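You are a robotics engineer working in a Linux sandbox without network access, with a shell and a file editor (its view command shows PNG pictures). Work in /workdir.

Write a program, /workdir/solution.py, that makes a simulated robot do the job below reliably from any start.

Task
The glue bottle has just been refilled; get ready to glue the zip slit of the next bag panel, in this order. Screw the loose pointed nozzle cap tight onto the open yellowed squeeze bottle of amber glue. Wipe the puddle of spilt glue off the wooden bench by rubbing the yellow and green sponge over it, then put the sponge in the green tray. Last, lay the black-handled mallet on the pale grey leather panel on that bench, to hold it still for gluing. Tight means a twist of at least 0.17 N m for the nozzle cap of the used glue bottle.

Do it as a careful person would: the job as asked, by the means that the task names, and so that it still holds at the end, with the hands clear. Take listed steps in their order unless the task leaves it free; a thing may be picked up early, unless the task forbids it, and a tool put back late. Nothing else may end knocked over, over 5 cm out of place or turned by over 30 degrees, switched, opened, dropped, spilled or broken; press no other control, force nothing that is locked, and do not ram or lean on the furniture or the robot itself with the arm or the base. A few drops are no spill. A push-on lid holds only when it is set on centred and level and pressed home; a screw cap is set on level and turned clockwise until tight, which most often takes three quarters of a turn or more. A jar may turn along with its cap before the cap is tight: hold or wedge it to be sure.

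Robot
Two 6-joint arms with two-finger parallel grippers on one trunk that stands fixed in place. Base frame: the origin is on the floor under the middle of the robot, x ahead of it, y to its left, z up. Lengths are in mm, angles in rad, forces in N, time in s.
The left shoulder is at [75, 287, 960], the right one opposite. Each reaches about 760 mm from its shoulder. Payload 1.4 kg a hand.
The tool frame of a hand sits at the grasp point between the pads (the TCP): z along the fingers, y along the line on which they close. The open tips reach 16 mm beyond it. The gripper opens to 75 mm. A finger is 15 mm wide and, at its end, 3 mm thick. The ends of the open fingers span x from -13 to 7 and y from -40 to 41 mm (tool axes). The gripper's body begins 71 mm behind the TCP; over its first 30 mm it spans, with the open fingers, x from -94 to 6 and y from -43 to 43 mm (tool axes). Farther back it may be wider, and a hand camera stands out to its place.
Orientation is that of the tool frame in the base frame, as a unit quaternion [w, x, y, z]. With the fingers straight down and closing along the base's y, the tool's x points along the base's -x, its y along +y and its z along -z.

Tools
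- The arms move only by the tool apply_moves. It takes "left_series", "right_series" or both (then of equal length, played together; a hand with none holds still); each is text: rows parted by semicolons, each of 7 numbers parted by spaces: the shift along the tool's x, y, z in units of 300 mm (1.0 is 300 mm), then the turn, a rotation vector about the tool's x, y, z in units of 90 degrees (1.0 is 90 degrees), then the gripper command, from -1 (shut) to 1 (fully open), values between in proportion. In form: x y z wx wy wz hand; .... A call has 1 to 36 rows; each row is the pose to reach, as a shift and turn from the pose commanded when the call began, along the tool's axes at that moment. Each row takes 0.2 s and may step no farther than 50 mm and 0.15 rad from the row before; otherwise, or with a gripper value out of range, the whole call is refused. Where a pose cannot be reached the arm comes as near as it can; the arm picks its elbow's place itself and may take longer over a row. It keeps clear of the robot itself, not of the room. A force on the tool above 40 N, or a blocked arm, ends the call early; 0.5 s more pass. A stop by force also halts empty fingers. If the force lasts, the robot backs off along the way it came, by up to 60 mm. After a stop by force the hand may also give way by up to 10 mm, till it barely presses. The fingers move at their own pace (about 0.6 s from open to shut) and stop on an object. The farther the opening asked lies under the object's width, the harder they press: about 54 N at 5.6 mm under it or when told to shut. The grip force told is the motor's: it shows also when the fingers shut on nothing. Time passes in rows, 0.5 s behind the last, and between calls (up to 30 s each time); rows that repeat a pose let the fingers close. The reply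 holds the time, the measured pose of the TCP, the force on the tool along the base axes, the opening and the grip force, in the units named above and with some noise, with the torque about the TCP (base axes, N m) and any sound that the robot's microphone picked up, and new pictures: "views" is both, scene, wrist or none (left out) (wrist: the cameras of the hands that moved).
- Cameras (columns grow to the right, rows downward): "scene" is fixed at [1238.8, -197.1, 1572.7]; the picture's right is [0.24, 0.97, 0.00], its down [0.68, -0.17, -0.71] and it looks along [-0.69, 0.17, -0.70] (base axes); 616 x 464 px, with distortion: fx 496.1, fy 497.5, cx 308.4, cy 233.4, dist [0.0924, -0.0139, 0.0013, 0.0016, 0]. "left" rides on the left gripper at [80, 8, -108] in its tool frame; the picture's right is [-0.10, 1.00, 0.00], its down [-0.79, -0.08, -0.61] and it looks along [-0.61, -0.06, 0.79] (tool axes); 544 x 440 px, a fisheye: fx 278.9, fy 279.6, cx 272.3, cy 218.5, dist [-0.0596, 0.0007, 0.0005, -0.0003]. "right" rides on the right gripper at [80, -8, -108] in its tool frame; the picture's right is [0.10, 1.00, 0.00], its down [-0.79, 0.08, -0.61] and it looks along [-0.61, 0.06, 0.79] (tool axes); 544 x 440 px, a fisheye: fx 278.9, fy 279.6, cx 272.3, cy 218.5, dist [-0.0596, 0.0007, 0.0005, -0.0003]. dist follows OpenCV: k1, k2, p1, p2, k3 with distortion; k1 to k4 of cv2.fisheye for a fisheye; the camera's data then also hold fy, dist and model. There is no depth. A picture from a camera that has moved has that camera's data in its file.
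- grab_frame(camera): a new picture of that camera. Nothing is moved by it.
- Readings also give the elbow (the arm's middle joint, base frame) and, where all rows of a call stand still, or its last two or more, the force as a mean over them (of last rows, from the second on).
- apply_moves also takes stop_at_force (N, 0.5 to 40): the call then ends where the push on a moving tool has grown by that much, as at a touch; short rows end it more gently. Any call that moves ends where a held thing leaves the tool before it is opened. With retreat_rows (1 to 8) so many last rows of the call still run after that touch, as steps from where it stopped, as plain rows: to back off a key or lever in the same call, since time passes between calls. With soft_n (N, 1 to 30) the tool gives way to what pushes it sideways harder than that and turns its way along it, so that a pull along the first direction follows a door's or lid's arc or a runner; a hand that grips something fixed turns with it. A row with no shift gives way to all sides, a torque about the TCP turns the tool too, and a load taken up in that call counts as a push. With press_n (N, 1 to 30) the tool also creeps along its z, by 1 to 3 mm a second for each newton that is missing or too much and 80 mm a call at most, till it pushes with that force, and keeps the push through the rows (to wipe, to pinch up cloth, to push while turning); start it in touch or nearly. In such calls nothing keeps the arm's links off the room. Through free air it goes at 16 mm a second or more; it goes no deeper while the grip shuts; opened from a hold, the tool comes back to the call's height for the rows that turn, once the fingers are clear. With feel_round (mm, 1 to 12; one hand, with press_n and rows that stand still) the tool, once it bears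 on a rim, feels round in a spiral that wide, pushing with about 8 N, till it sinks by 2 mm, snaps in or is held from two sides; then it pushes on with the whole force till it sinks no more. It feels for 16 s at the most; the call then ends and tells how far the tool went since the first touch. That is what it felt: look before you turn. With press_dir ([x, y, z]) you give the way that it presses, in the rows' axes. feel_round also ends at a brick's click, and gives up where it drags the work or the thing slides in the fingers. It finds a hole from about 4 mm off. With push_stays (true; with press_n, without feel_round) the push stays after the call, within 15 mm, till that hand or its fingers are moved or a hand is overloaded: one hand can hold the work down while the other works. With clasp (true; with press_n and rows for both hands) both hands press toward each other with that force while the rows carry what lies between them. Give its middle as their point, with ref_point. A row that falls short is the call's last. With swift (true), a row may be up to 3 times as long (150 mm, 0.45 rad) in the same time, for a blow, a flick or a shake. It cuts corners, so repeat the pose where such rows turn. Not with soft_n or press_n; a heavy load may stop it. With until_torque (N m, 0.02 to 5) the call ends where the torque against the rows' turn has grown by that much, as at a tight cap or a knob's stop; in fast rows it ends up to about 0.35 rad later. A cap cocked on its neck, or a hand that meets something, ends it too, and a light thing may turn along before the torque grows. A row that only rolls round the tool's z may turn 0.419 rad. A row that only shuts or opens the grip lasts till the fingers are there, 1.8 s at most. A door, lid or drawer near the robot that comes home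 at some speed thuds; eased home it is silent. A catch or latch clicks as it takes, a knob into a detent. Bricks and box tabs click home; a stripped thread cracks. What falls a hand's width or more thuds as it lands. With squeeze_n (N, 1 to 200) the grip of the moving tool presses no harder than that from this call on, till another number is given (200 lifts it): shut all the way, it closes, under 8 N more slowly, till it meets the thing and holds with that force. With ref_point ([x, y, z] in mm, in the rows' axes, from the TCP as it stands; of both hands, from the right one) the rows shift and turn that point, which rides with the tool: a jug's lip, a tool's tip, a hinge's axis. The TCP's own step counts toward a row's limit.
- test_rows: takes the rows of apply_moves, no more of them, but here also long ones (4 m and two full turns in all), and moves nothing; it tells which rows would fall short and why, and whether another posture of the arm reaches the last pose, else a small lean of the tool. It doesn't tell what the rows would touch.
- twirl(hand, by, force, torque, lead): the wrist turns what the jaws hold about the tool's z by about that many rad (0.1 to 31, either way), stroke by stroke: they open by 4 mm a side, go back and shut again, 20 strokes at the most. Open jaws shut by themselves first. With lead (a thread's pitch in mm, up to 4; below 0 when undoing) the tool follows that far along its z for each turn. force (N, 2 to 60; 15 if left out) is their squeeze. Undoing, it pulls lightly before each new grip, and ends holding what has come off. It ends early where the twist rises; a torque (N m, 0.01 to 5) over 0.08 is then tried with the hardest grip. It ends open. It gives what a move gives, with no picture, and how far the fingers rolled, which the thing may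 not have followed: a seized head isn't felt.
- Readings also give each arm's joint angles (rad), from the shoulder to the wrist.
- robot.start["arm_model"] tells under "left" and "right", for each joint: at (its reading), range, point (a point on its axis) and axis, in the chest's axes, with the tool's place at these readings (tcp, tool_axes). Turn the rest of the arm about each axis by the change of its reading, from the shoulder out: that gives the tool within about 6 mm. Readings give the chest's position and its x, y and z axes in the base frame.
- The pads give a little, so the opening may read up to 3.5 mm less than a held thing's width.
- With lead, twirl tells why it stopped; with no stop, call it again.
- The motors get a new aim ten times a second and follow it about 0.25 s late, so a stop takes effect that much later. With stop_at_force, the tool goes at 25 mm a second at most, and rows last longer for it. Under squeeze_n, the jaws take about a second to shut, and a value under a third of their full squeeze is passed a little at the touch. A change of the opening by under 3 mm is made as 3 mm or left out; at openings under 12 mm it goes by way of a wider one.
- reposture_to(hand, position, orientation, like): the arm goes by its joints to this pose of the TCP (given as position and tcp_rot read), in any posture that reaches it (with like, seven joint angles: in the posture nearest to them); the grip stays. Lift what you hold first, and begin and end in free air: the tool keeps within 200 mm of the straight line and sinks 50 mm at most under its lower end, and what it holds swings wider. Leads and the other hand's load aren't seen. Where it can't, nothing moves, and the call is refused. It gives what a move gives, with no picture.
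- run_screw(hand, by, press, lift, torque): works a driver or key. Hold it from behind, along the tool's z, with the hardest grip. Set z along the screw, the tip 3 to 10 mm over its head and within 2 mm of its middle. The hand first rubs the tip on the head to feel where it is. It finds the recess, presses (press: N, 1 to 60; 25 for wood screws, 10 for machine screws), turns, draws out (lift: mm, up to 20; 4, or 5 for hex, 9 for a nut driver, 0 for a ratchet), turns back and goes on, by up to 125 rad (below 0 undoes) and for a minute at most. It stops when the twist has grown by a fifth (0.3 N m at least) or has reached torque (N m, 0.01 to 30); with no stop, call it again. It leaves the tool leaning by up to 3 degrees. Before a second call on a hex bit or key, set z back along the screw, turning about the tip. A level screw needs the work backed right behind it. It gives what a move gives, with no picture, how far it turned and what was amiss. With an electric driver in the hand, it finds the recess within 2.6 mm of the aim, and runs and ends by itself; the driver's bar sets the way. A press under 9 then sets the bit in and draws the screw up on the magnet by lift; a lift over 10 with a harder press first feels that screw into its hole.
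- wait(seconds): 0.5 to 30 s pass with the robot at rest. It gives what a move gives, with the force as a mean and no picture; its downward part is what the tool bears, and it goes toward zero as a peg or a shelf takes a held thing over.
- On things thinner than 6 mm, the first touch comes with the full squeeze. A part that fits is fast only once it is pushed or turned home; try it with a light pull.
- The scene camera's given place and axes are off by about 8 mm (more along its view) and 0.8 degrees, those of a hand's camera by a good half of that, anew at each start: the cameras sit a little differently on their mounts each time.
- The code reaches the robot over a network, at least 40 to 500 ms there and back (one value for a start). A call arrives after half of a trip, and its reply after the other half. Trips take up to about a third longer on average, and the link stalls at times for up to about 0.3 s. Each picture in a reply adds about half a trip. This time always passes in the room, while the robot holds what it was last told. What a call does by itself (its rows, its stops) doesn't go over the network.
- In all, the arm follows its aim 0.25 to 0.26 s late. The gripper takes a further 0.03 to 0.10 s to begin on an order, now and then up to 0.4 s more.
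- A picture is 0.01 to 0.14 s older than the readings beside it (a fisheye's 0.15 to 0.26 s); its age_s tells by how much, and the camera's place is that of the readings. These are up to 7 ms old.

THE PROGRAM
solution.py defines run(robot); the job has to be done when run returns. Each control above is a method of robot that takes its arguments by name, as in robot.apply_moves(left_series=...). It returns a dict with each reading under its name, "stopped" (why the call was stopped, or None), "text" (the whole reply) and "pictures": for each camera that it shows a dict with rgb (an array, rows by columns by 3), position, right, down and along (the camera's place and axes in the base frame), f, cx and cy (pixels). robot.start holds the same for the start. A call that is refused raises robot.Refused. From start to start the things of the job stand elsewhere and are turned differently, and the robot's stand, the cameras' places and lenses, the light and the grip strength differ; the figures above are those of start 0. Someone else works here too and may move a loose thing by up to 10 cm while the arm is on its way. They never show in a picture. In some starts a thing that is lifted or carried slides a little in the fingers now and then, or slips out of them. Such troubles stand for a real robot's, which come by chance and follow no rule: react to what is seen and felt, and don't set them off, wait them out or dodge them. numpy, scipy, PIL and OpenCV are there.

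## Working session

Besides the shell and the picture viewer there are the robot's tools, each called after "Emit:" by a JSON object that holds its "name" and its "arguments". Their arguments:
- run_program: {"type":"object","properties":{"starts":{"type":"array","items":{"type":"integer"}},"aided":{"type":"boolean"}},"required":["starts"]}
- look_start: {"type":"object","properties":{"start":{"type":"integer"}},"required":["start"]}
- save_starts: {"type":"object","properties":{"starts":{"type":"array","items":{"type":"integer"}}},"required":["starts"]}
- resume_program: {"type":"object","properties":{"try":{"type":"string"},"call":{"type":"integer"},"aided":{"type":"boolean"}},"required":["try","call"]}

Start 0 reads:
time_s: 0.0
left_position: [261.8, 81.3, 989.3]
left_tcp_rot: [0.004, 0.0, 1.0, 0.001]
left_wrist_force: [0.7, 0.2, 0.0]
left_torque: [0.01, -0.02, 0.01]
left_opening: 75.0
left_gripper_force: 0.0
left_joint angles: [0.73, 0.215, 0.0, 1.548, 1.375, 1.576, 0.73]
left_elbow: [117.1, 249.1, 1218.2]
right_position: [278.8, -181.6, 1031.3]
right_tcp_rot: [-0.002, 0.0, 1.0, 0.003]
right_wrist_force: [-0.2, 0.2, 0.6]
right_torque: [-0.01, -0.03, 0.04]
right_opening: 75.0
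right_gripper_force: 0.2
right_joint angles: [0.419, 0.079, 0.0, 1.539, 1.524, 1.562, 0.419]
right_elbow: [97.1, -283.1, 1223.0]
chest position: [-0.1, -0.0, 960.2]
chest axes: [[1.0, -0.0002, 0.0], [0.0002, 1.0, 0.0], [0.0, 0.0, 1.0]]
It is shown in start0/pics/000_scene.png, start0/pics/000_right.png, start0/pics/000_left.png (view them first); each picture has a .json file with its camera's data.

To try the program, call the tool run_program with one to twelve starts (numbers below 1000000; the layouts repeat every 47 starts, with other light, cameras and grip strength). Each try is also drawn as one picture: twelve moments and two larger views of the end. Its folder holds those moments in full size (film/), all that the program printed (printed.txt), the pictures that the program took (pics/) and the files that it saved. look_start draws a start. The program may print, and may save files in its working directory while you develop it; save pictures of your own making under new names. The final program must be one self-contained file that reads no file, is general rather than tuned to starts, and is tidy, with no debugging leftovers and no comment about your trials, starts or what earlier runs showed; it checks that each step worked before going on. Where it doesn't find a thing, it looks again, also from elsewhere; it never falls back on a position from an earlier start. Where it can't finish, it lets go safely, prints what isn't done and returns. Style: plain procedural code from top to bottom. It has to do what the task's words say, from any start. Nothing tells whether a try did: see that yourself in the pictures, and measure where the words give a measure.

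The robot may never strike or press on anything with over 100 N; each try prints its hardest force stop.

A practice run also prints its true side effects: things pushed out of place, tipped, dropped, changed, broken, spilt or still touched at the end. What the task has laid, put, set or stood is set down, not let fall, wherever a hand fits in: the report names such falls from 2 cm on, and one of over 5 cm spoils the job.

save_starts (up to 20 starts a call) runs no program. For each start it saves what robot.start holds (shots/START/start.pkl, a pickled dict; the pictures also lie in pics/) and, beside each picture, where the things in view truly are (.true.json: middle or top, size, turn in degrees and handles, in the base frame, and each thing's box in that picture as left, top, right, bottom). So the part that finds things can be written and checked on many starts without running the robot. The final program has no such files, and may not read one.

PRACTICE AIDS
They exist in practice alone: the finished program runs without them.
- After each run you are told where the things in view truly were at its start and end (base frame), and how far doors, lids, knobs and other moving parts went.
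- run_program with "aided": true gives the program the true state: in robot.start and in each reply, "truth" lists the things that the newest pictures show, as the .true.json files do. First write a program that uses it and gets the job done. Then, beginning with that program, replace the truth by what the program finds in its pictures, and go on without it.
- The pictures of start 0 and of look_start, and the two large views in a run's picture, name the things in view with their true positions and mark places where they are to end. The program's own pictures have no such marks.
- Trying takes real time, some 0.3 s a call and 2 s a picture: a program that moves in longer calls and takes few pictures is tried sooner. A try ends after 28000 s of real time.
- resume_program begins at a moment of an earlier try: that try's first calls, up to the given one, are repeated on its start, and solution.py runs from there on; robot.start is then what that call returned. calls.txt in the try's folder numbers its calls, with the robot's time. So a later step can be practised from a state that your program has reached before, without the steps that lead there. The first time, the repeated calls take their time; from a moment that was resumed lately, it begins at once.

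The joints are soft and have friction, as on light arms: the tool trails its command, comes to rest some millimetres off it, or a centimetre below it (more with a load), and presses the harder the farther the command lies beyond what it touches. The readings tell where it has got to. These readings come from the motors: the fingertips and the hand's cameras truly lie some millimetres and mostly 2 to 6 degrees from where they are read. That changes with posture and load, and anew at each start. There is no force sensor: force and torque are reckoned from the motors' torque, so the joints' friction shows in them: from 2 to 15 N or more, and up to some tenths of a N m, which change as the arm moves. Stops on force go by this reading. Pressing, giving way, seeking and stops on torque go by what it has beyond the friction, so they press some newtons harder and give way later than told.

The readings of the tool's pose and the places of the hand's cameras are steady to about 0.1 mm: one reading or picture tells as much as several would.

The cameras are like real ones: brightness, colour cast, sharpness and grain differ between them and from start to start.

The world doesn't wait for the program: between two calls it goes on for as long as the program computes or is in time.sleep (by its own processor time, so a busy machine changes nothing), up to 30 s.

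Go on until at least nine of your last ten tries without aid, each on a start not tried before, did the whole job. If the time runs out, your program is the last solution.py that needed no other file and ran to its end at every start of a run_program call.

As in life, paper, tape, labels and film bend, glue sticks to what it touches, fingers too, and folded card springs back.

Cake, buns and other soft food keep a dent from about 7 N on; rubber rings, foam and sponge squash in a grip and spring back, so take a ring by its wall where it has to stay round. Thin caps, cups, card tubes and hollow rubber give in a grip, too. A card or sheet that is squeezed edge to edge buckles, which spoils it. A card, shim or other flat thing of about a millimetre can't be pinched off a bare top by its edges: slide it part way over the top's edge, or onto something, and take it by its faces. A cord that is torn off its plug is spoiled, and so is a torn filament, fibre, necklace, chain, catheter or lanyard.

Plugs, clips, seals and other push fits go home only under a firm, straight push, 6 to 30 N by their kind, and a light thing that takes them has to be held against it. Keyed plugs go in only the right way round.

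```bash
cd /workdir; ls -laR . | head -50; cat start0/pics/*.json; nproc; free -g; python3 -c "import cv2,scipy,numpy,sys;print(cv2.__version__,scipy.__version__,numpy.__version__,sys.version)"; pip list 2>/dev/null
```

```text
.:
total 16
drwxr-xr-x  4 agent agent 4096 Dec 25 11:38 .
drwxr-xr-x 22 root  root  4096 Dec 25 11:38 ..
drwxr-xr-x  2 agent agent 4096 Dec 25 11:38 pics
drwxr-xr-x  3 agent agent 4096 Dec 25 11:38 start0

./pics:
total 8
drwxr-xr-x 2 agent agent 4096 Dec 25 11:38 .
drwxr-xr-x 4 agent agent 4096 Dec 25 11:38 ..

./start0:
total 12
drwxr-xr-x 3 agent agent 4096 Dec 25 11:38 .
drwxr-xr-x 4 agent agent 4096 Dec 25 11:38 ..
drwxr-xr-x 2 agent agent 4096 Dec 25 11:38 pics

./start0/pics:
total 988
drwxr-xr-x 2 agent agent   4096 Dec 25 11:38 .
drwxr-xr-x 3 agent agent   4096 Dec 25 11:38 ..
-rw-r--r-- 1 agent agent    273 Jan  1  1970 000_left.json
-rw-r--r-- 1 agent agent 336791 Jan  1  1970 000_left.png
-rw-r--r-- 1 agent agent    274 Jan  1  1970 000_right.json
-rw-r--r-- 1 agent agent 267680 Jan  1  1970 000_right.png
-rw-r--r-- 1 agent agent    275 Jan  1  1970 000_scene.json
-rw-r--r-- 1 agent agent 377885 Jan  1  1970 000_scene.png
{"position": [181.3, 88.5, 1097.0], "right": [0.0975, 0.9952, 0.0026], "down": [0.7828, -0.0782, 0.6174], "along": [0.6146, -0.0582, -0.7867], "f": 278.9, "cx": 272.3, "cy": 218.5, "fy": 279.6, "dist": [-0.0596, 0.0007, 0.0005, -0.0003], "model": "fisheye", "age_s": 0.176}{"position": [198.9, -189.4, 1138.1], "right": [-0.0978, 0.9952, 0.0065], "down": [0.7888, 0.0736, 0.6101], "along": [0.6068, 0.0648, -0.7923], "f": 278.9, "cx": 272.3, "cy": 218.5, "fy": 279.6, "dist": [-0.0596, 0.0007, 0.0005, -0.0003], "model": "fisheye", "age_s": 0.239}{"position": [1238.8, -197.1, 1572.7], "right": [0.2372, 0.9715, 0.0], "down":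 [0.6832, -0.1668, -0.7109], "along": [-0.6906, 0.1686, -0.7033], "f": 496.1, "cx": 308.4, "cy": 233.4, "fy": 497.5, "dist": [0.0924, -0.0139, 0.0013, 0.0016, 0], "model": "radial", "age_s": 0.127}2
               total        used        free      shared  buff/cache   available
Mem:               3           0           3           0           0           3
Swap:              0           0           0
4.12.0 1.16.1 2.3.5 3.13.15 (main, Aug  5 2026, 12:25:43) [GCC 15.3.0]
```

View /workdir/start0/pics/000_scene.png

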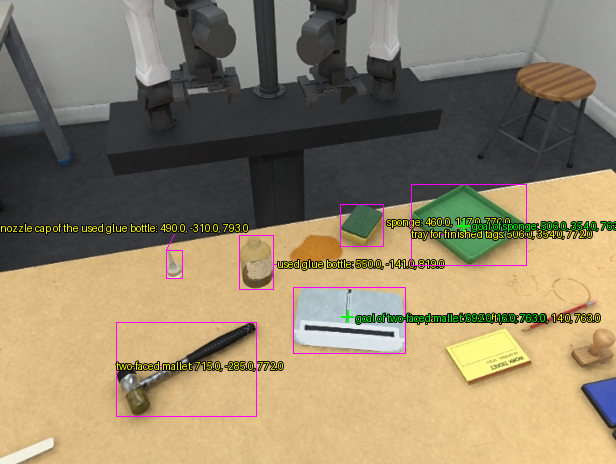

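View /workdir/start0/pics/000_right.png

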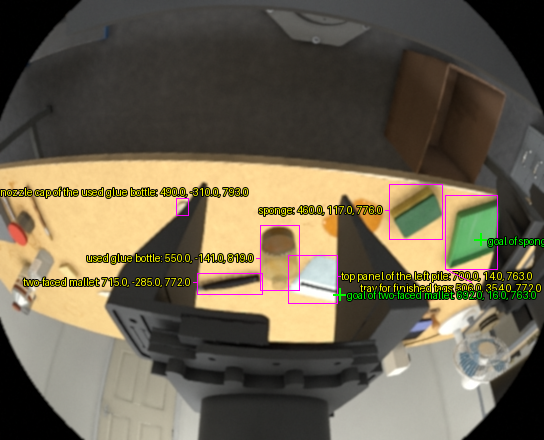

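View /workdir/start0/pics/000_left.png

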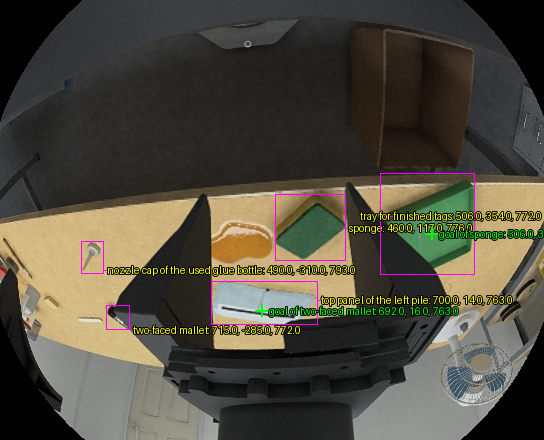

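Emit:
{"name": "save_starts", "arguments": {"starts": [0,1,2,3,4,5,6,7,8,9,10,11,12,13,14,15,16,17,18,19]}}

```text
shots/0: start.pkl, pics/000_scene.true.json, pics/000_right.true.json, pics/000_left.true.json
shots/1: start.pkl, pics/000_scene.true.json, pics/000_right.true.json, pics/000_left.true.json
shots/2: start.pkl, pics/000_scene.true.json, pics/000_right.true.json, pics/000_left.true.json
shots/3: start.pkl, pics/000_scene.true.json, pics/000_right.true.json, pics/000_left.true.json
shots/4: start.pkl, pics/000_scene.true.json, pics/000_right.true.json, pics/000_left.true.json
shots/5: start.pkl, pics/000_scene.true.json, pics/000_right.true.json, pics/000_left.true.json
shots/6: start.pkl, pics/000_scene.true.json, pics/000_right.true.json, pics/000_left.true.json
shots/7: start.pkl, pics/000_scene.true.json, pics/000_right.true.json, pics/000_left.true.json
shots/8: start.pkl, pics/000_scene.true.json, pics/000_right.true.json, pics/000_left.true.json
shots/9: start.pkl, pics/000_scene.true.json, pics/000_right.true.json, pics/000_left.true.json
shots/10: start.pkl, pics/000_scene.true.json, pics/000_right.true.json, pics/000_left.true.json
shots/11: start.pkl, pics/000_scene.true.json, pics/000_right.true.json, pics/000_left.true.json
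shots/12: start.pkl, pics/000_scene.true.json, pics/000_right.true.json, pics/000_left.true.json
shots/13: start.pkl, pics/000_scene.true.json, pics/000_right.true.json, pics/000_left.true.json
shots/14: start.pkl, pics/000_scene.true.json, pics/000_right.true.json, pics/000_left.true.json
shots/15: start.pkl, pics/000_scene.true.json, pics/000_right.true.json, pics/000_left.true.json
shots/16: start.pkl, pics/000_scene.true.json, pics/000_right.true.json, pics/000_left.true.json
shots/17: start.pkl, pics/000_scene.true.json, pics/000_right.true.json, pics/000_left.true.json
shots/18: start.pkl, pics/000_scene.true.json, pics/000_right.true.json, pics/000_left.true.json
shots/19: start.pkl, pics/000_scene.true.json, pics/000_right.true.json, pics/000_left.true.json
```

Emit:
{"name": "save_starts", "arguments": {"starts": [20,21,22,23,24,25,26,27,28,29,30,31,32,33,34,35,36,37,38,39]}}

```text
shots/20: start.pkl, pics/000_scene.true.json, pics/000_right.true.json, pics/000_left.true.json
shots/21: start.pkl, pics/000_scene.true.json, pics/000_right.true.json, pics/000_left.true.json
shots/22: start.pkl, pics/000_scene.true.json, pics/000_right.true.json, pics/000_left.true.json
shots/23: start.pkl, pics/000_scene.true.json, pics/000_right.true.json, pics/000_left.true.json
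shots/24: start.pkl, pics/000_scene.true.json, pics/000_right.true.json, pics/000_left.true.json
shots/25: start.pkl, pics/000_scene.true.json, pics/000_right.true.json, pics/000_left.true.json
shots/26: start.pkl, pics/000_scene.true.json, pics/000_right.true.json, pics/000_left.true.json
shots/27: start.pkl, pics/000_scene.true.json, pics/000_right.true.json, pics/000_left.true.json
shots/28: start.pkl, pics/000_scene.true.json, pics/000_right.true.json, pics/000_left.true.json
shots/29: start.pkl, pics/000_scene.true.json, pics/000_right.true.json, pics/000_left.true.json
shots/30: start.pkl, pics/000_scene.true.json, pics/000_right.true.json, pics/000_left.true.json
shots/31: start.pkl, pics/000_scene.true.json, pics/000_right.true.json, pics/000_left.true.json
shots/32: start.pkl, pics/000_scene.true.json, pics/000_right.true.json, pics/000_left.true.json
shots/33: start.pkl, pics/000_scene.true.json, pics/000_right.true.json, pics/000_left.true.json
shots/34: start.pkl, pics/000_scene.true.json, pics/000_right.true.json, pics/000_left.true.json
shots/35: start.pkl, pics/000_scene.true.json, pics/000_right.true.json, pics/000_left.true.json
shots/36: start.pkl, pics/000_scene.true.json, pics/000_right.true.json, pics/000_left.true.json
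shots/37: start.pkl, pics/000_scene.true.json, pics/000_right.true.json, pics/000_left.true.json
shots/38: start.pkl, pics/000_scene.true.json, pics/000_right.true.json, pics/000_left.true.json
shots/39: start.pkl, pics/000_scene.true.json, pics/000_right.true.json, pics/000_left.true.json
```

Emit:
{"name": "save_starts", "arguments": {"starts": [40,41,42,43,44,45,46,47,48,49,50,51,52,53,54,55,56,57,58,59]}}

```text
shots/40: start.pkl, pics/000_scene.true.json, pics/000_right.true.json, pics/000_left.true.json
shots/41: start.pkl, pics/000_scene.true.json, pics/000_right.true.json, pics/000_left.true.json
shots/42: start.pkl, pics/000_scene.true.json, pics/000_right.true.json, pics/000_left.true.json
shots/43: start.pkl, pics/000_scene.true.json, pics/000_right.true.json, pics/000_left.true.json
shots/44: start.pkl, pics/000_scene.true.json, pics/000_right.true.json, pics/000_left.true.json
shots/45: start.pkl, pics/000_scene.true.json, pics/000_right.true.json, pics/000_left.true.json
shots/46: start.pkl, pics/000_scene.true.json, pics/000_right.true.json, pics/000_left.true.json
shots/47: start.pkl, pics/000_scene.true.json, pics/000_right.true.json, pics/000_left.true.json
shots/48: start.pkl, pics/000_scene.true.json, pics/000_right.true.json, pics/000_left.true.json
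shots/49: start.pkl, pics/000_scene.true.json, pics/000_right.true.json, pics/000_left.true.json
shots/50: start.pkl, pics/000_scene.true.json, pics/000_right.true.json, pics/000_left.true.json
shots/51: start.pkl, pics/000_scene.true.json, pics/000_right.true.json, pics/000_left.true.json
shots/52: start.pkl, pics/000_scene.true.json, pics/000_right.true.json, pics/000_left.true.json
shots/53: start.pkl, pics/000_scene.true.json, pics/000_right.true.json, pics/000_left.true.json
shots/54: start.pkl, pics/000_scene.true.json, pics/000_right.true.json, pics/000_left.true.json
shots/55: start.pkl, pics/000_scene.true.json, pics/000_right.true.json, pics/000_left.true.json
shots/56: start.pkl, pics/000_scene.true.json, pics/000_right.true.json, pics/000_left.true.json
shots/57: start.pkl, pics/000_scene.true.json, pics/000_right.true.json, pics/000_left.true.json
shots/58: start.pkl, pics/000_scene.true.json, pics/000_right.true.json, pics/000_left.true.json
shots/59: start.pkl, pics/000_scene.true.json, pics/000_right.true.json, pics/000_left.true.json
```

```bash
cd /workdir; ls shots/0 shots/0/pics; cat shots/0/pics/000_scene.true.json; echo; python3 -c "
import pickle
s=pickle.load(open('shots/0/start.pkl','rb'))
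for k,v in s.items():
    if k=='pictures':
        for c,p in v.items(): print(c,{a:(b if a!='rgb' else b.shape) for a,b in p.items()})
    else: print(k,repr(v))
"
```

```text
shots/0:
pics
start.pkl

shots/0/pics:
000_left.json
000_left.png
000_left.true.json
000_right.json
000_right.png
000_right.true.json
000_scene.json
000_scene.png
000_scene.true.json
{"time_s": 0.0, "things": [{"name": "used glue bottle", "centre": [550.0, -141.0, 819.0], "size": [65.0, 56.0, 118.0], "yaw": 105.0, "tilt": 0, "foot_top_z": [760.0, 878.0], "box": [239, 235, 273, 289]}, {"name": "sponge", "centre": [460.0, 117.0, 776.0], "corners": [[513.0, 107.0, 763.0], [449.0, 170.0, 763.0], [407.0, 127.0, 763.0], [471.0, 64.0, 777.0]], "top_z": 792.0, "box": [340, 204, 383, 246]}, {"name": "tray for finished tags", "top": [506.0, 354.0, 763.0], "size": [164.0, 164.0], "yaw": -68.0}, {"name": "two-faced mallet", "centre": [715.0, -285.0, 772.0], "size": [85.0, 250.0, 32.0], "yaw": -160.0, "tilt": 2, "foot_top_z": [753.0, 792.0], "box": [116, 322, 256, 416]}, {"name": "top panel of the left pile", "centre": [700.0, 14.0, 763.0], "corners": [[785.0, 90.0, 762.0], [664.0, 131.0, 764.0], [600.0, -57.0, 763.0], [721.0, -98.0, 763.0]], "top_z": 765.0, "own_corners": [[661.0, 128.0, 764.0], [599.0, -53.0, 762.0], [724.0, -96.0, 763.0], [786.0, 86.0, 762.0]], "lies_open": 1.0, "box": [293, 287, 405, 353]}, {"name": "nozzle cap of the used glue bottle", "centre": [490.0, -310.0, 793.0], "size": [32.0, 31.0, 67.0], "yaw": -90.0, "tilt": 0, "foot_top_z": [760.0, 827.0], "box": [166, 250, 182, 278]}, {"name": "tray for finished tags", "centre": [506.0, 354.0, 772.0], "size": [180.0, 180.0, 25.0], "yaw": -68.0, "tilt": 0, "foot_top_z": [760.0, 785.0], "box": [411, 184, 526, 265]}]}
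stopped None
text 'time_s: 0.0\nleft_position: [261.8, 81.3, 989.3]\nleft_tcp_rot: [0.004, 0.0, 1.0, 0.001]\nleft_wrist_force: [0.7, 0.2, 0.0]\nleft_torque: [0.01, -0.02, 0.01]\nleft_opening: 75.0\nleft_gripper_force: 0.0\nleft_joint angles: [0.73, 0.215, 0.0, 1.548, 1.375, 1.576, 0.73]\nleft_elbow: [117.1, 249.1, 1218.2]\nright_position: [278.8, -181.6, 1031.3]\nright_tcp_rot: [-0.002, 0.0, 1.0, 0.003]\nright_wrist_force: [-0.2, 0.2, 0.6]\nright_torque: [-0.01, -0.03, 0.04]\nright_opening: 75.0\nright_gripper_force: 0.2\nright_joint angles: [0.419, 0.079, 0.0, 1.539, 1.524, 1.562, 0.419]\nright_elbow: [97.1, -283.1, 1223.0]\nchest position: [-0.1, -0.0, 960.2]\nchest axes: [[1.0, -0.0002, 0.0], [0.0002, 1.0, 0.0], [0.0, 0.0, 1.0]]'
time_s 0.0
left_position [261.8, 81.3, 989.3]
left_tcp_rot [0.004, 0.0, 1.0, 0.001]
left_wrist_force [0.7, 0.2, 0.0]
left_torque [0.01, -0.02, 0.01]
left_opening 75.0
left_gripper_force 0.0
left_joint angles [0.73, 0.215, 0.0, 1.548, 1.375, 1.576, 0.73]
left_elbow [117.1, 249.1, 1218.2]
right_position [278.8, -181.6, 1031.3]
right_tcp_rot [-0.002, 0.0, 1.0, 0.003]
right_wrist_force [-0.2, 0.2, 0.6]
right_torque [-0.01, -0.03, 0.04]
right_opening 75.0
right_gripper_force 0.2
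right_joint angles [0.419, 0.079, 0.0, 1.539, 1.524, 1.562, 0.419]
right_elbow [97.1, -283.1, 1223.0]
chest position [-0.1, -0.0, 960.2]
chest axes [[1.0, -0.0002, 0.0], [0.0002, 1.0, 0.0], [0.0, 0.0, 1.0]]
scene {'position': array([1238.8, -197.1, 1572.7]), 'right': array([0.2372, 0.9715, 0.    ]), 'down': array([ 0.6832, -0.1668, -0.7109]), 'along': array([-0.6906,  0.1686, -0.7033]), 'f': 496.1, 'cx': 308.4, 'cy': 233.4, 'fy': 497.5, 'dist': array([ 0.0924, -0.0139,  0.0013,  0.0016,  0.    ]), 'model': 'radial', 'age_s': 0.127, 'rgb': (464, 616, 3)}
right {'position': array([ 198.9, -189.4, 1138.1]), 'right': array([-0.0978,  0.9952,  0.0065]), 'down': array([0.7888, 0.0736, 0.6101]), 'along': array([ 0.6068,  0.0648, -0.7923]), 'f': 278.9, 'cx': 272.3, 'cy': 218.5, 'fy': 279.6, 'dist': array([-0.0596,  0.0007,  0.0005, -0.0003]), 'model': 'fisheye', 'age_s': 0.239, 'rgb': (440, 544, 3)}
left {'position': array([ 181.3,   88.5, 1097. ]), 'right': array([0.0975, 0.9952, 0.0026]), 'down': array([ 0.7828, -0.0782,  0.6174]), 'along': array([ 0.6146, -0.0582, -0.7867]), 'f': 278.9, 'cx': 272.3, 'cy': 218.5, 'fy': 279.6, 'dist': array([-0.0596,  0.0007,  0.0005, -0.0003]), 'model': 'fisheye', 'age_s': 0.176, 'rgb': (440, 544, 3)}
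arm_model {'left': {'at': [0.7299, 0.2152, 0.0, 1.54793, 1.37514, 1.57673, 0.73007], 'range': [[-2.58309, 3.01942], [-1.53589, 2.05949], [0.0, 0.0], [0.03491, 3.05433], [-1.53589, 1.53589], [0.03491, 3.10669], [-2.05949, 2.05949]], 'point': [[60.0, 300.0, -40.9], [74.9, 286.6, 0.0], [74.9, 286.6, 0.0], [116.9, 249.0, 257.9], [304.7, 81.0, 270.0], [334.3, 54.6, 196.1], [305.1, 81.0, 160.7]], 'axis': [[0.0, 0.0, -1.0], [0.6668, 0.7452, 0.0], [0.0, 0.0, 0.0], [0.6668, 0.7452, 0.0], [0.6668, 0.7452, 0.0], [0.7452, -0.6668, 0.0033], [-0.0064, -0.0023, 1.0]], 'slides': [False, False, False, False, False, False, False], 'tcp': [261.9, 81.3, 29.4], 'tool_axes': [[-1.0, -0.0001, -0.0064], [-0.0001, 1.0, 0.0023], [0.0064, 0.0023, -1.0]]}, 'right': {'at': [0.4194, 0.07889, 0.0, 1.53973, 1.52367, 1.56277, 0.41888], 'range': [[-2.58309, 3.01942], [-1.53589, 2.05949], [0.0, 0.0], [0.03491, 3.05433], [-1.53589, 1.53589], [0.03491, 3.10669], [-2.05949, 2.05949]], 'point': [[60.0, -300.0, -40.9], [78.3, -291.8, 0.0], [78.3, -291.8, 0.0], [97.3, -283.4, 263.2], [323.4, -182.6, 311.4], [359.4, -166.5, 237.4], [323.2, -182.3, 202.1]], 'axis': [[0.0, 0.0, 1.0], [-0.4072, 0.9133, 0.0], [0.0, 0.0, 0.0], [-0.4072, 0.9133, 0.0], [-0.4072, 0.9133, 0.0], [-0.9133, -0.4072, 0.0006], [-0.0038, 0.007, -1.0]], 'slides': [False, False, False, False, False, False, False], 'tcp': [278.7, -181.4, 71.3], 'tool_axes': [[-1.0, -0.0005, 0.0038], [-0.0004, 1.0, 0.007], [-0.0038, 0.007, -1.0]]}}
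```

```bash
cd /workdir; mkdir -p tmp; cat > tmp/sheet.py <<'E'
import pickle,cv2,numpy as np,sys
def load(i): return pickle.load(open(f'/workdir/shots/{i}/start.pkl','rb'))
for k in range(0,48,6):
    ims=[]
    for i in range(k,k+6):
        im=load(i)['pictures']['scene']['rgb'][:,:,::-1].copy()
        im=cv2.resize(im,(616,464))
        cv2.putText(im,str(i),(5,25),0,0.9,(0,0,255),2)
        ims.append(im)
    cv2.imwrite(f'/workdir/tmp/sheet{k//6}.png',np.vstack([np.hstack(ims[:3]),np.hstack(ims[3:])]))
E
python3 tmp/sheet.py
python3 - <<'E'
import json,pickle
for i in range(60):
    t=json.load(open(f'/workdir/shots/{i}/pics/000_scene.true.json'))['things']
    s=pickle.load(open(f'/workdir/shots/{i}/start.pkl','rb'))
    o=[]
    for x in t:
        if 'centre' in x:
            o.append(f"{x['name'][:6]} {[int(a) for a in x['centre']]} {[int(a) for a in x.get('size',[])]} {x.get('yaw','')}")
    print(i,s['pictures']['scene']['rgb'].shape[:2],s['pictures']['scene']['position'],' | '.join(sorted(o)))
E
```

```text
0 (464, 616) [1238.8 -197.1 1572.7] nozzle [490, -310, 793] [32, 31, 67] -90.0 | sponge [460, 117, 776] []  | top pa [700, 14, 763] []  | tray f [506, 354, 772] [180, 180, 25] -68.0 | two-fa [715, -285, 772] [85, 250, 32] -160.0 | used g [550, -141, 819] [65, 56, 118] 105.0
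1 (464, 616) [ 778.9 -535.2 1673.4] nozzle [390, -310, 793] [32, 31, 67] -90.0 | sponge [437, 145, 776] []  | top pa [600, 14, 763] []  | tray f [510, 328, 772] [180, 180, 25] -70.0 | two-fa [680, -264, 772] [85, 250, 32] 71.0 | used g [383, -194, 819] [65, 56, 118] 145.0
2 (464, 616) [1203.1   89.4 1784. ] glue b [535, -726, 765] [12, 11, 170] -87.0 | nozzle [490, -310, 793] [32, 31, 67] -90.0 | sponge [535, 203, 776] []  | top pa [700, 14, 763] []  | tray f [561, 402, 772] [180, 180, 25] -161.0 | two-fa [798, -305, 772] [85, 250, 32] 117.0 | used g [542, -230, 819] [65, 56, 118] 33.0
3 (464, 616) [ 959.6 -635.4 1526.1] nozzle [440, -360, 793] [32, 31, 67] -90.0 | sponge [451, 107, 776] []  | top pa [650, -36, 763] []  | tray f [515, 328, 772] [180, 180, 25] 165.0 | two-fa [691, -289, 772] [85, 250, 32] 128.0 | used g [403, -237, 819] [65, 56, 118] 91.0
4 (464, 616) [1264.3 -295.5 1547.7] nozzle [490, -360, 793] [32, 31, 67] -90.0 | sponge [604, 145, 776] []  | top pa [700, -36, 763] []  | two-fa [685, -332, 772] [85, 250, 32] 138.0 | used g [439, -208, 819] [65, 56, 118] -43.0
5 (464, 616) [ 724.9 -580.8 1653. ] glue b [485, -726, 765] [12, 11, 170] -87.0 | lid of [510, -800, 818] [74, 74, 12] -90.0 | nozzle [440, -310, 793] [32, 31, 67] -90.0 | sponge [416, 145, 776] []  | top pa [650, 14, 763] []  | two-fa [675, -235, 772] [85, 250, 32] 173.0 | used g [454, -116, 819] [65, 56, 118] -24.0
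6 (464, 616) [1195.6  567.8 1867.1] nozzle [490, -310, 793] [32, 31, 67] -90.0 | sponge [468, 143, 776] []  | top pa [700, 14, 763] []  | tray f [552, 323, 772] [180, 180, 25] 99.0 | two-fa [624, -309, 772] [85, 250, 32] -26.0 | used g [482, -109, 819] [65, 56, 118] 61.0
7 (464, 616) [1376.2  578.7 1816.7] nozzle [440, -310, 793] [32, 31, 67] -90.0 | sponge [469, 206, 776] []  | top pa [650, 14, 763] []  | two-fa [671, -324, 772] [85, 250, 32] 99.0 | used g [378, -188, 819] [65, 56, 118] 117.0
8 (464, 616) [ 786.8  447.6 1800.1] nozzle [440, -360, 793] [32, 31, 67] -90.0 | sponge [388, 92, 776] []  | top pa [650, -36, 763] []  | two-fa [563, -487, 772] [85, 250, 32] -18.0 | used g [398, -229, 819] [65, 56, 118] 179.0
9 (464, 616) [ 780.1 -788.4 1609.1] nozzle [440, -310, 793] [32, 31, 67] -90.0 | sponge [395, 144, 776] []  | top pa [650, 14, 763] []  | tray f [483, 345, 772] [180, 180, 25] 128.0 | two-fa [799, -340, 772] [85, 250, 32] 43.0 | used g [475, -159, 819] [65, 56, 118] -161.0
10 (464, 616) [1428.   311.6 1477.3] glue b [535, -726, 765] [12, 11, 170] -87.0 | nozzle [490, -310, 793] [32, 31, 67] -90.0 | sponge [477, 214, 776] []  | top pa [700, 14, 763] []  | two-fa [828, -248, 772] [85, 250, 32] 111.0 | used g [549, -225, 819] [65, 56, 118] -128.0
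11 (464, 616) [ 864.8  436.3 1767.9] glue b [485, -726, 765] [12, 11, 170] -87.0 | lid of [510, -800, 818] [74, 74, 12] -90.0 | nozzle [440, -310, 793] [32, 31, 67] -90.0 | sponge [479, 150, 776] []  | top pa [650, 14, 763] []  | tray f [554, 404, 772] [180, 180, 25] -173.0 | two-fa [602, -378, 772] [85, 250, 32] 30.0 | used g [456, -107, 819] [65, 56, 118] 125.0
12 (464, 616) [1213.6  131.4 1604.2] nozzle [440, -360, 793] [32, 31, 67] -90.0 | sponge [492, 64, 776] []  | top pa [650, -36, 763] []  | tray f [507, 261, 772] [180, 180, 25] 61.0 | two-fa [717, -301, 772] [85, 250, 32] 127.0 | used g [404, -259, 819] [65, 56, 118] -19.0
13 (464, 616) [1116.6 -343.1 1637.4] nozzle [440, -310, 793] [32, 31, 67] -90.0 | sponge [479, 224, 776] []  | top pa [650, 14, 763] []  | two-fa [647, -332, 772] [85, 250, 32] -34.0 | used g [389, -231, 819] [65, 56, 118] 10.0
14 (464, 616) [ 754.   617.8 1731.5] nozzle [440, -260, 793] [32, 31, 67] -90.0 | sponge [418, 196, 776] []  | top pa [650, 64, 763] []  | two-fa [618, -212, 772] [85, 250, 32] -129.0 | used g [456, -46, 819] [65, 56, 118] 175.0
15 (464, 616) [ 781.9 -785.9 1422.7] glue b [485, -776, 765] [12, 11, 170] -87.0 | nozzle [440, -360, 793] [32, 31, 67] -90.0 | sponge [406, 107, 776] []  | top pa [650, -36, 761] []  | tray f [528, 293, 772] [180, 180, 25] 77.0 | two-fa [680, -283, 772] [85, 250, 32] -177.0 | used g [396, -253, 819] [65, 56, 118] 55.0
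16 (464, 616) [ 624.  -945.4 1475.3] nozzle [390, -360, 793] [32, 31, 67] -90.0 | sponge [410, 93, 776] []  | top pa [600, -36, 763] []  | tray f [502, 337, 772] [180, 180, 25] -83.0 | two-fa [488, -517, 772] [85, 250, 32] -4.0 | used g [473, -219, 819] [65, 56, 118] -108.0
17 (464, 616) [ 784.2 -571.8 1617. ] glue b [435, -676, 765] [12, 11, 170] -87.0 | glue p [460, -750, 791] [68, 68, 62] -90.0 | lid of [460, -750, 818] [74, 74, 12] -90.0 | nozzle [390, -260, 793] [32, 31, 67] -90.0 | sponge [416, 247, 776] []  | steel  [430, -819, 767] [16, 16, 100] -90.0 | top pa [600, 64, 763] []  | two-fa [613, -198, 772] [85, 250, 32] 160.0 | used g [431, -133, 819] [65, 56, 118] -123.0
18 (464, 616) [ 891.8  460.5 1638.7] nozzle [440, -310, 793] [32, 31, 67] -90.0 | sponge [400, 129, 776] []  | top pa [650, 14, 763] []  | two-fa [579, -247, 772] [85, 250, 32] -156.0 | used g [405, -124, 819] [65, 56, 118] 126.0
19 (464, 616) [ 852.7 -628.4 1623.8] nozzle [390, -360, 793] [32, 31, 67] -90.0 | sponge [403, 73, 776] []  | top pa [600, -36, 763] []  | tray f [523, 254, 772] [180, 180, 25] 13.0 | two-fa [668, -372, 772] [85, 250, 32] 100.0 | used g [470, -226, 819] [65, 56, 118] 92.0
20 (464, 616) [1502.9  547.8 1669.1] glue b [485, -776, 765] [12, 11, 170] -87.0 | nozzle [440, -360, 793] [32, 31, 67] -90.0 | sponge [425, 82, 776] []  | top pa [650, -36, 763] []  | tray f [460, 318, 772] [180, 180, 25] -118.0 | two-fa [736, -406, 772] [85, 250, 32] 95.0 | used g [508, -322, 819] [65, 56, 118] -116.0
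21 (464, 616) [ 845.1  520.7 1734.5] glue b [485, -676, 765] [12, 11, 170] -87.0 | glue p [510, -750, 791] [68, 68, 62] -90.0 | lid of [510, -750, 818] [74, 74, 12] -90.0 | nozzle [440, -260, 793] [32, 31, 67] -90.0 | sponge [443, 177, 776] []  | top pa [650, 64, 763] []  | tray f [430, 407, 772] [180, 180, 25] 90.0 | two-fa [751, -195, 772] [85, 250, 32] 85.0 | used g [447, -188, 819] [65, 56, 118] 108.0
22 (464, 616) [ 860.  -474.7 1723.2] nozzle [440, -310, 793] [32, 31, 67] -90.0 | sponge [404, 117, 776] []  | top pa [650, 14, 763] []  | tray f [459, 365, 772] [180, 180, 25] 69.0 | two-fa [660, -305, 772] [85, 250, 32] -53.0 | used g [506, -132, 819] [65, 56, 118] 3.0
23 (464, 616) [ 438.2  913.5 1414.3] glue b [485, -676, 765] [12, 11, 170] -87.0 | glue p [510, -750, 791] [68, 68, 62] -90.0 | lid of [510, -750, 818] [74, 74, 12] -90.0 | nozzle [440, -260, 793] [32, 31, 67] -90.0 | sponge [421, 293, 776] []  | top pa [650, 64, 763] []  | tray f [527, 455, 772] [180, 180, 25] 1.0 | two-fa [697, -235, 772] [85, 250, 32] 68.0 | used g [487, -142, 819] [65, 56, 118] 19.0
24 (464, 616) [1036.5  392.7 1561.9] nozzle [390, -360, 793] [32, 31, 67] -90.0 | sponge [359, 192, 776] []  | top pa [600, -36, 763] []  | tray f [554, 235, 772] [180, 180, 25] -178.0 | two-fa [628, -455, 772] [85, 250, 32] 79.0 | used g [346, -158, 819] [65, 56, 118] 153.0
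25 (464, 616) [ 918.3  454.1 1789.5] glue b [485, -726, 765] [12, 11, 170] -87.0 | nozzle [440, -310, 793] [32, 31, 67] -90.0 | sponge [417, 178, 776] []  | top pa [650, 14, 763] []  | tray f [570, 383, 772] [180, 180, 25] 155.0 | two-fa [767, -346, 772] [85, 250, 32] 112.0 | used g [450, -206, 819] [65, 56, 118] -178.0
26 (464, 616) [ 951.9 -632.3 1545.9] glue b [485, -676, 765] [12, 11, 170] -87.0 | glue p [510, -750, 791] [68, 68, 62] -90.0 | lid of [510, -750, 818] [74, 74, 12] -90.0 | nozzle [440, -260, 793] [32, 31, 67] -90.0 | sponge [418, 204, 776] []  | top pa [650, 64, 763] []  | tray f [513, 434, 772] [180, 180, 25] -149.0 | two-fa [549, -394, 772] [85, 250, 32] 11.0 | used g [447, -160, 819] [65, 56, 118] -156.0
27 (464, 616) [ 906.6  535.6 1667.1] nozzle [490, -310, 793] [32, 31, 67] -90.0 | sponge [514, 205, 776] []  | top pa [700, 14, 763] []  | tray f [518, 371, 772] [180, 180, 25] -90.0 | two-fa [649, -524, 772] [85, 250, 32] 0.0 | used g [577, -216, 819] [65, 56, 118] 18.0
28 (464, 616) [ 975.4  407.5 1590.5] nozzle [490, -360, 793] [32, 31, 67] -90.0 | sponge [442, 84, 776] []  | top pa [700, -36, 763] []  | tray f [582, 255, 772] [180, 180, 25] 174.0 | two-fa [603, -505, 772] [85, 250, 32] -12.0 | used g [537, -178, 819] [65, 56, 118] -113.0
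29 (464, 616) [ 977.   560.7 1792.5] glue b [485, -676, 765] [12, 11, 170] -87.0 | glue p [510, -750, 791] [68, 68, 62] -90.0 | lid of [510, -750, 818] [74, 74, 12] -90.0 | nozzle [440, -260, 793] [32, 31, 67] -90.0 | sponge [465, 173, 776] []  | top pa [650, 64, 763] []  | tray f [509, 460, 772] [180, 180, 25] -143.0 | two-fa [821, -299, 772] [85, 250, 32] 84.0 | used g [516, -208, 819] [65, 56, 118] 128.0
30 (464, 616) [1287.8 -412.5 1465.6] glue b [435, -726, 765] [12, 11, 170] -87.0 | glue p [460, -800, 791] [68, 68, 62] -90.0 | lid of [460, -800, 818] [74, 74, 12] -90.0 | nozzle [390, -310, 793] [32, 31, 67] -90.0 | sponge [437, 171, 776] []  | top pa [600, 14, 763] []  | two-fa [567, -488, 772] [85, 250, 32] 27.0 | used g [478, -188, 819] [65, 56, 118] 44.0
31 (464, 616) [1083.   -33.4 1675.8] glue b [485, -726, 765] [12, 11, 170] -87.0 | lid of [510, -800, 818] [74, 74, 12] -90.0 | nozzle [440, -310, 793] [32, 31, 67] -90.0 | sponge [488, 163, 776] []  | top pa [650, 14, 763] []  | tray f [448, 372, 772] [180, 180, 25] 176.0 | two-fa [620, -314, 772] [85, 250, 32] -21.0 | used g [445, -218, 819] [65, 56, 118] -140.0
32 (464, 616) [ 955.6 -706.2 1534.5] glue b [485, -676, 765] [12, 11, 170] -87.0 | glue p [510, -750, 791] [68, 68, 62] -90.0 | lid of [510, -750, 818] [74, 74, 12] -90.0 | nozzle [440, -260, 793] [32, 31, 67] -90.0 | sponge [468, 174, 776] []  | top pa [650, 64, 763] []  | tray f [569, 392, 772] [180, 180, 25] -49.0 | two-fa [738, -367, 772] [85, 250, 32] 78.0 | used g [503, -184, 819] [65, 56, 118] -44.0
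33 (464, 616) [ 864.5  527.  1695.6] nozzle [440, -310, 793] [32, 31, 67] -90.0 | sponge [490, 174, 776] []  | top pa [650, 14, 763] []  | two-fa [615, -320, 772] [85, 250, 32] -5.0 | used g [395, -95, 819] [65, 56, 118] 97.0
34 (464, 616) [ 840.6  690.7 1600.2] nozzle [440, -310, 793] [32, 31, 67] -90.0 | sponge [469, 155, 776] []  | top pa [650, 14, 763] []  | two-fa [762, -366, 772] [85, 250, 32] 97.0 | used g [508, -232, 819] [65, 56, 118] -155.0
35 (464, 616) [ 1.5532e+03 -7.0000e-01  1.6229e+03] nozzle [390, -310, 793] [32, 31, 67] -90.0 | sponge [509, 192, 776] []  | top pa [600, 14, 763] []  | two-fa [593, -279, 772] [85, 250, 32] -168.0 | used g [368, -116, 819] [65, 56, 118] 71.0
36 (464, 616) [1015.   365.4 1664.2] nozzle [390, -260, 793] [32, 31, 67] -90.0 | sponge [335, 219, 776] []  | top pa [600, 64, 763] []  | tray f [528, 428, 772] [180, 180, 25] 35.0 | two-fa [566, -254, 772] [85, 250, 32] 94.0 | used g [352, -87, 819] [65, 56, 118] -24.0
37 (464, 616) [1187.8 -130.3 1498.2] nozzle [440, -310, 793] [32, 31, 67] -90.0 | sponge [421, 145, 776] []  | top pa [650, 14, 763] []  | tray f [470, 381, 772] [180, 180, 25] 100.0 | two-fa [533, -339, 772] [85, 250, 32] -4.0 | used g [489, -105, 819] [65, 56, 118] -179.0
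38 (464, 616) [1236.2  360.8 1514.4] glue b [485, -726, 765] [12, 11, 170] -87.0 | nozzle [440, -310, 793] [32, 31, 67] -90.0 | sponge [474, 135, 776] []  | top pa [650, 14, 763] []  | two-fa [653, -306, 772] [85, 250, 32] -56.0 | used g [434, -238, 819] [65, 56, 118] -147.0
39 (464, 616) [1050.7  565.6 1414.7] nozzle [390, -310, 793] [32, 31, 67] -90.0 | sponge [424, 113, 776] []  | top pa [600, 14, 763] []  | tray f [399, 329, 772] [180, 180, 25] 70.0 | two-fa [567, -279, 772] [85, 250, 32] -62.0 | used g [346, -126, 819] [65, 56, 118] -153.0
40 (464, 616) [ 887.5  704.2 2026.1] nozzle [490, -310, 793] [32, 31, 67] -90.0 | sponge [486, 111, 776] []  | top pa [700, 14, 763] []  | two-fa [731, -274, 772] [85, 250, 32] 61.0 | used g [501, -171, 819] [65, 56, 118] 24.0
41 (464, 616) [1183.7  508.8 1970.8] nozzle [390, -310, 793] [32, 31, 67] -90.0 | sponge [372, 160, 776] []  | top pa [600, 14, 763] []  | tray f [447, 396, 772] [180, 180, 25] 148.0 | two-fa [558, -410, 772] [85, 250, 32] -30.0 | used g [428, -223, 819] [65, 56, 118] -77.0
42 (464, 616) [1059.9  558.8 1604.1] nozzle [390, -310, 793] [32, 31, 67] -90.0 | sponge [344, 133, 776] []  | top pa [600, 14, 763] []  | tray f [522, 397, 772] [180, 180, 25] 119.0 | two-fa [678, -235, 772] [85, 250, 32] 116.0 | used g [385, -204, 819] [65, 56, 118] -103.0
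43 (464, 616) [ 960.4 -380.  1701.5] glue b [485, -676, 765] [12, 11, 170] -87.0 | glue p [510, -750, 791] [68, 68, 62] -90.0 | lid of [510, -750, 818] [74, 74, 12] -90.0 | nozzle [440, -260, 793] [32, 31, 67] -90.0 | sponge [460, 174, 776] []  | top pa [650, 64, 763] []  | tray f [444, 449, 772] [180, 180, 25] 156.0 | two-fa [633, -181, 772] [85, 250, 32] 152.0 | used g [437, -136, 819] [65, 56, 118] -141.0
44 (464, 616) [1278.2  149.8 1980.9] nozzle [390, -310, 793] [32, 31, 67] -90.0 | sponge [361, 219, 776] []  | top pa [600, 14, 763] []  | tray f [442, 390, 772] [180, 180, 25] 0.0 | two-fa [527, -466, 772] [85, 250, 32] 24.0 | used g [327, -112, 819] [65, 56, 118] -10.0
45 (464, 616) [ 685.2  500.8 1704.6] nozzle [390, -310, 793] [32, 31, 67] -90.0 | sponge [342, 127, 776] []  | top pa [600, 14, 763] []  | tray f [504, 314, 772] [180, 180, 25] 122.0 | two-fa [565, -239, 772] [85, 250, 32] 162.0 | used g [398, -135, 819] [65, 56, 118] -99.0
46 (464, 616) [ 283.8  788.4 1533.9] nozzle [490, -360, 793] [32, 31, 67] -90.0 | sponge [470, 67, 776] []  | top pa [700, -36, 763] []  | tray f [526, 374, 772] [180, 180, 25] -107.0 | two-fa [668, -350, 772] [85, 250, 32] 167.0 | used g [527, -173, 819] [65, 56, 118] -117.0
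47 (464, 616) [ 827.8  534.9 1728.2] nozzle [490, -310, 793] [32, 31, 67] -90.0 | sponge [460, 117, 776] []  | top pa [700, 14, 763] []  | tray f [506, 354, 772] [180, 180, 25] -68.0 | two-fa [715, -285, 772] [85, 250, 32] -160.0 | used g [550, -141, 819] [65, 56, 118] 105.0
48 (464, 616) [1100.4 -425.4 1532.8] nozzle [390, -310, 793] [32, 31, 67] -90.0 | sponge [437, 145, 776] []  | top pa [600, 14, 763] []  | tray f [510, 328, 772] [180, 180, 25] -70.0 | two-fa [680, -264, 772] [85, 250, 32] 71.0 | used g [383, -194, 819] [65, 56, 118] 145.0
49 (464, 616) [1064.7  503.6 1731.4] glue b [535, -726, 765] [12, 11, 170] -87.0 | nozzle [490, -310, 793] [32, 31, 67] -90.0 | sponge [535, 203, 776] []  | top pa [700, 14, 763] []  | two-fa [798, -305, 772] [85, 250, 32] 117.0 | used g [542, -230, 819] [65, 56, 118] 33.0
50 (464, 616) [1247.4   86.3 1576.1] nozzle [440, -360, 793] [32, 31, 67] -90.0 | sponge [451, 107, 776] []  | top pa [650, -36, 763] []  | tray f [515, 328, 772] [180, 180, 25] 165.0 | two-fa [691, -289, 772] [85, 250, 32] 128.0 | used g [403, -237, 819] [65, 56, 118] 91.0
51 (464, 616) [ 324.3  893.9 1463.9] nozzle [490, -360, 793] [32, 31, 67] -90.0 | sponge [604, 145, 776] []  | top pa [700, -36, 763] []  | two-fa [685, -332, 772] [85, 250, 32] 138.0 | used g [439, -208, 819] [65, 56, 118] -43.0
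52 (464, 616) [1166.6  346.8 1471.4] nozzle [440, -310, 793] [32, 31, 67] -90.0 | sponge [416, 145, 776] []  | top pa [650, 14, 763] []  | two-fa [675, -235, 772] [85, 250, 32] 173.0 | used g [454, -116, 819] [65, 56, 118] -24.0
53 (464, 616) [ 330.   742.8 1467.9] glue b [535, -726, 765] [12, 11, 170] -87.0 | nozzle [490, -310, 793] [32, 31, 67] -90.0 | sponge [468, 143, 776] []  | top pa [700, 14, 763] []  | tray f [552, 323, 772] [180, 180, 25] 99.0 | two-fa [624, -309, 772] [85, 250, 32] -26.0 | used g [482, -109, 819] [65, 56, 118] 61.0
54 (464, 616) [1059.3  516.5 1626.9] nozzle [440, -310, 793] [32, 31, 67] -90.0 | sponge [469, 206, 776] []  | top pa [650, 14, 763] []  | two-fa [671, -324, 772] [85, 250, 32] 99.0 | used g [378, -188, 819] [65, 56, 118] 117.0
55 (464, 616) [1158.2  351.4 1568.5] nozzle [440, -360, 793] [32, 31, 67] -90.0 | sponge [388, 92, 776] []  | top pa [650, -36, 763] []  | tray f [489, 381, 772] [180, 180, 25] -53.0 | two-fa [563, -487, 772] [85, 250, 32] -18.0 | used g [398, -229, 819] [65, 56, 118] 179.0
56 (464, 616) [1252.6  521.7 1485.8] glue b [485, -726, 765] [12, 11, 170] -87.0 | nozzle [440, -310, 793] [32, 31, 67] -90.0 | sponge [395, 144, 776] []  | top pa [650, 14, 763] []  | tray f [483, 345, 772] [180, 180, 25] 128.0 | two-fa [799, -340, 772] [85, 250, 32] 43.0 | used g [475, -159, 819] [65, 56, 118] -161.0
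57 (464, 616) [1094.1 -453.5 1728.6] glue b [535, -726, 765] [12, 11, 170] -87.0 | nozzle [490, -310, 793] [32, 31, 67] -90.0 | sponge [477, 214, 776] []  | top pa [700, 14, 763] []  | two-fa [828, -248, 772] [85, 250, 32] 111.0 | used g [549, -225, 819] [65, 56, 118] -128.0
58 (464, 616) [ 710.3 -567.7 1758. ] nozzle [440, -310, 793] [32, 31, 67] -90.0 | sponge [479, 150, 776] []  | top pa [650, 14, 763] []  | tray f [554, 404, 772] [180, 180, 25] -173.0 | two-fa [602, -378, 772] [85, 250, 32] 30.0 | used g [456, -107, 819] [65, 56, 118] 125.0
59 (464, 616) [ 943.7 -623.1 1581.3] nozzle [440, -360, 793] [32, 31, 67] -90.0 | sponge [492, 64, 776] []  | top pa [650, -36, 763] []  | tray f [507, 261, 772] [180, 180, 25] 61.0 | two-fa [717, -301, 772] [85, 250, 32] 127.0 | used g [404, -259, 819] [65, 56, 118] -19.0
```

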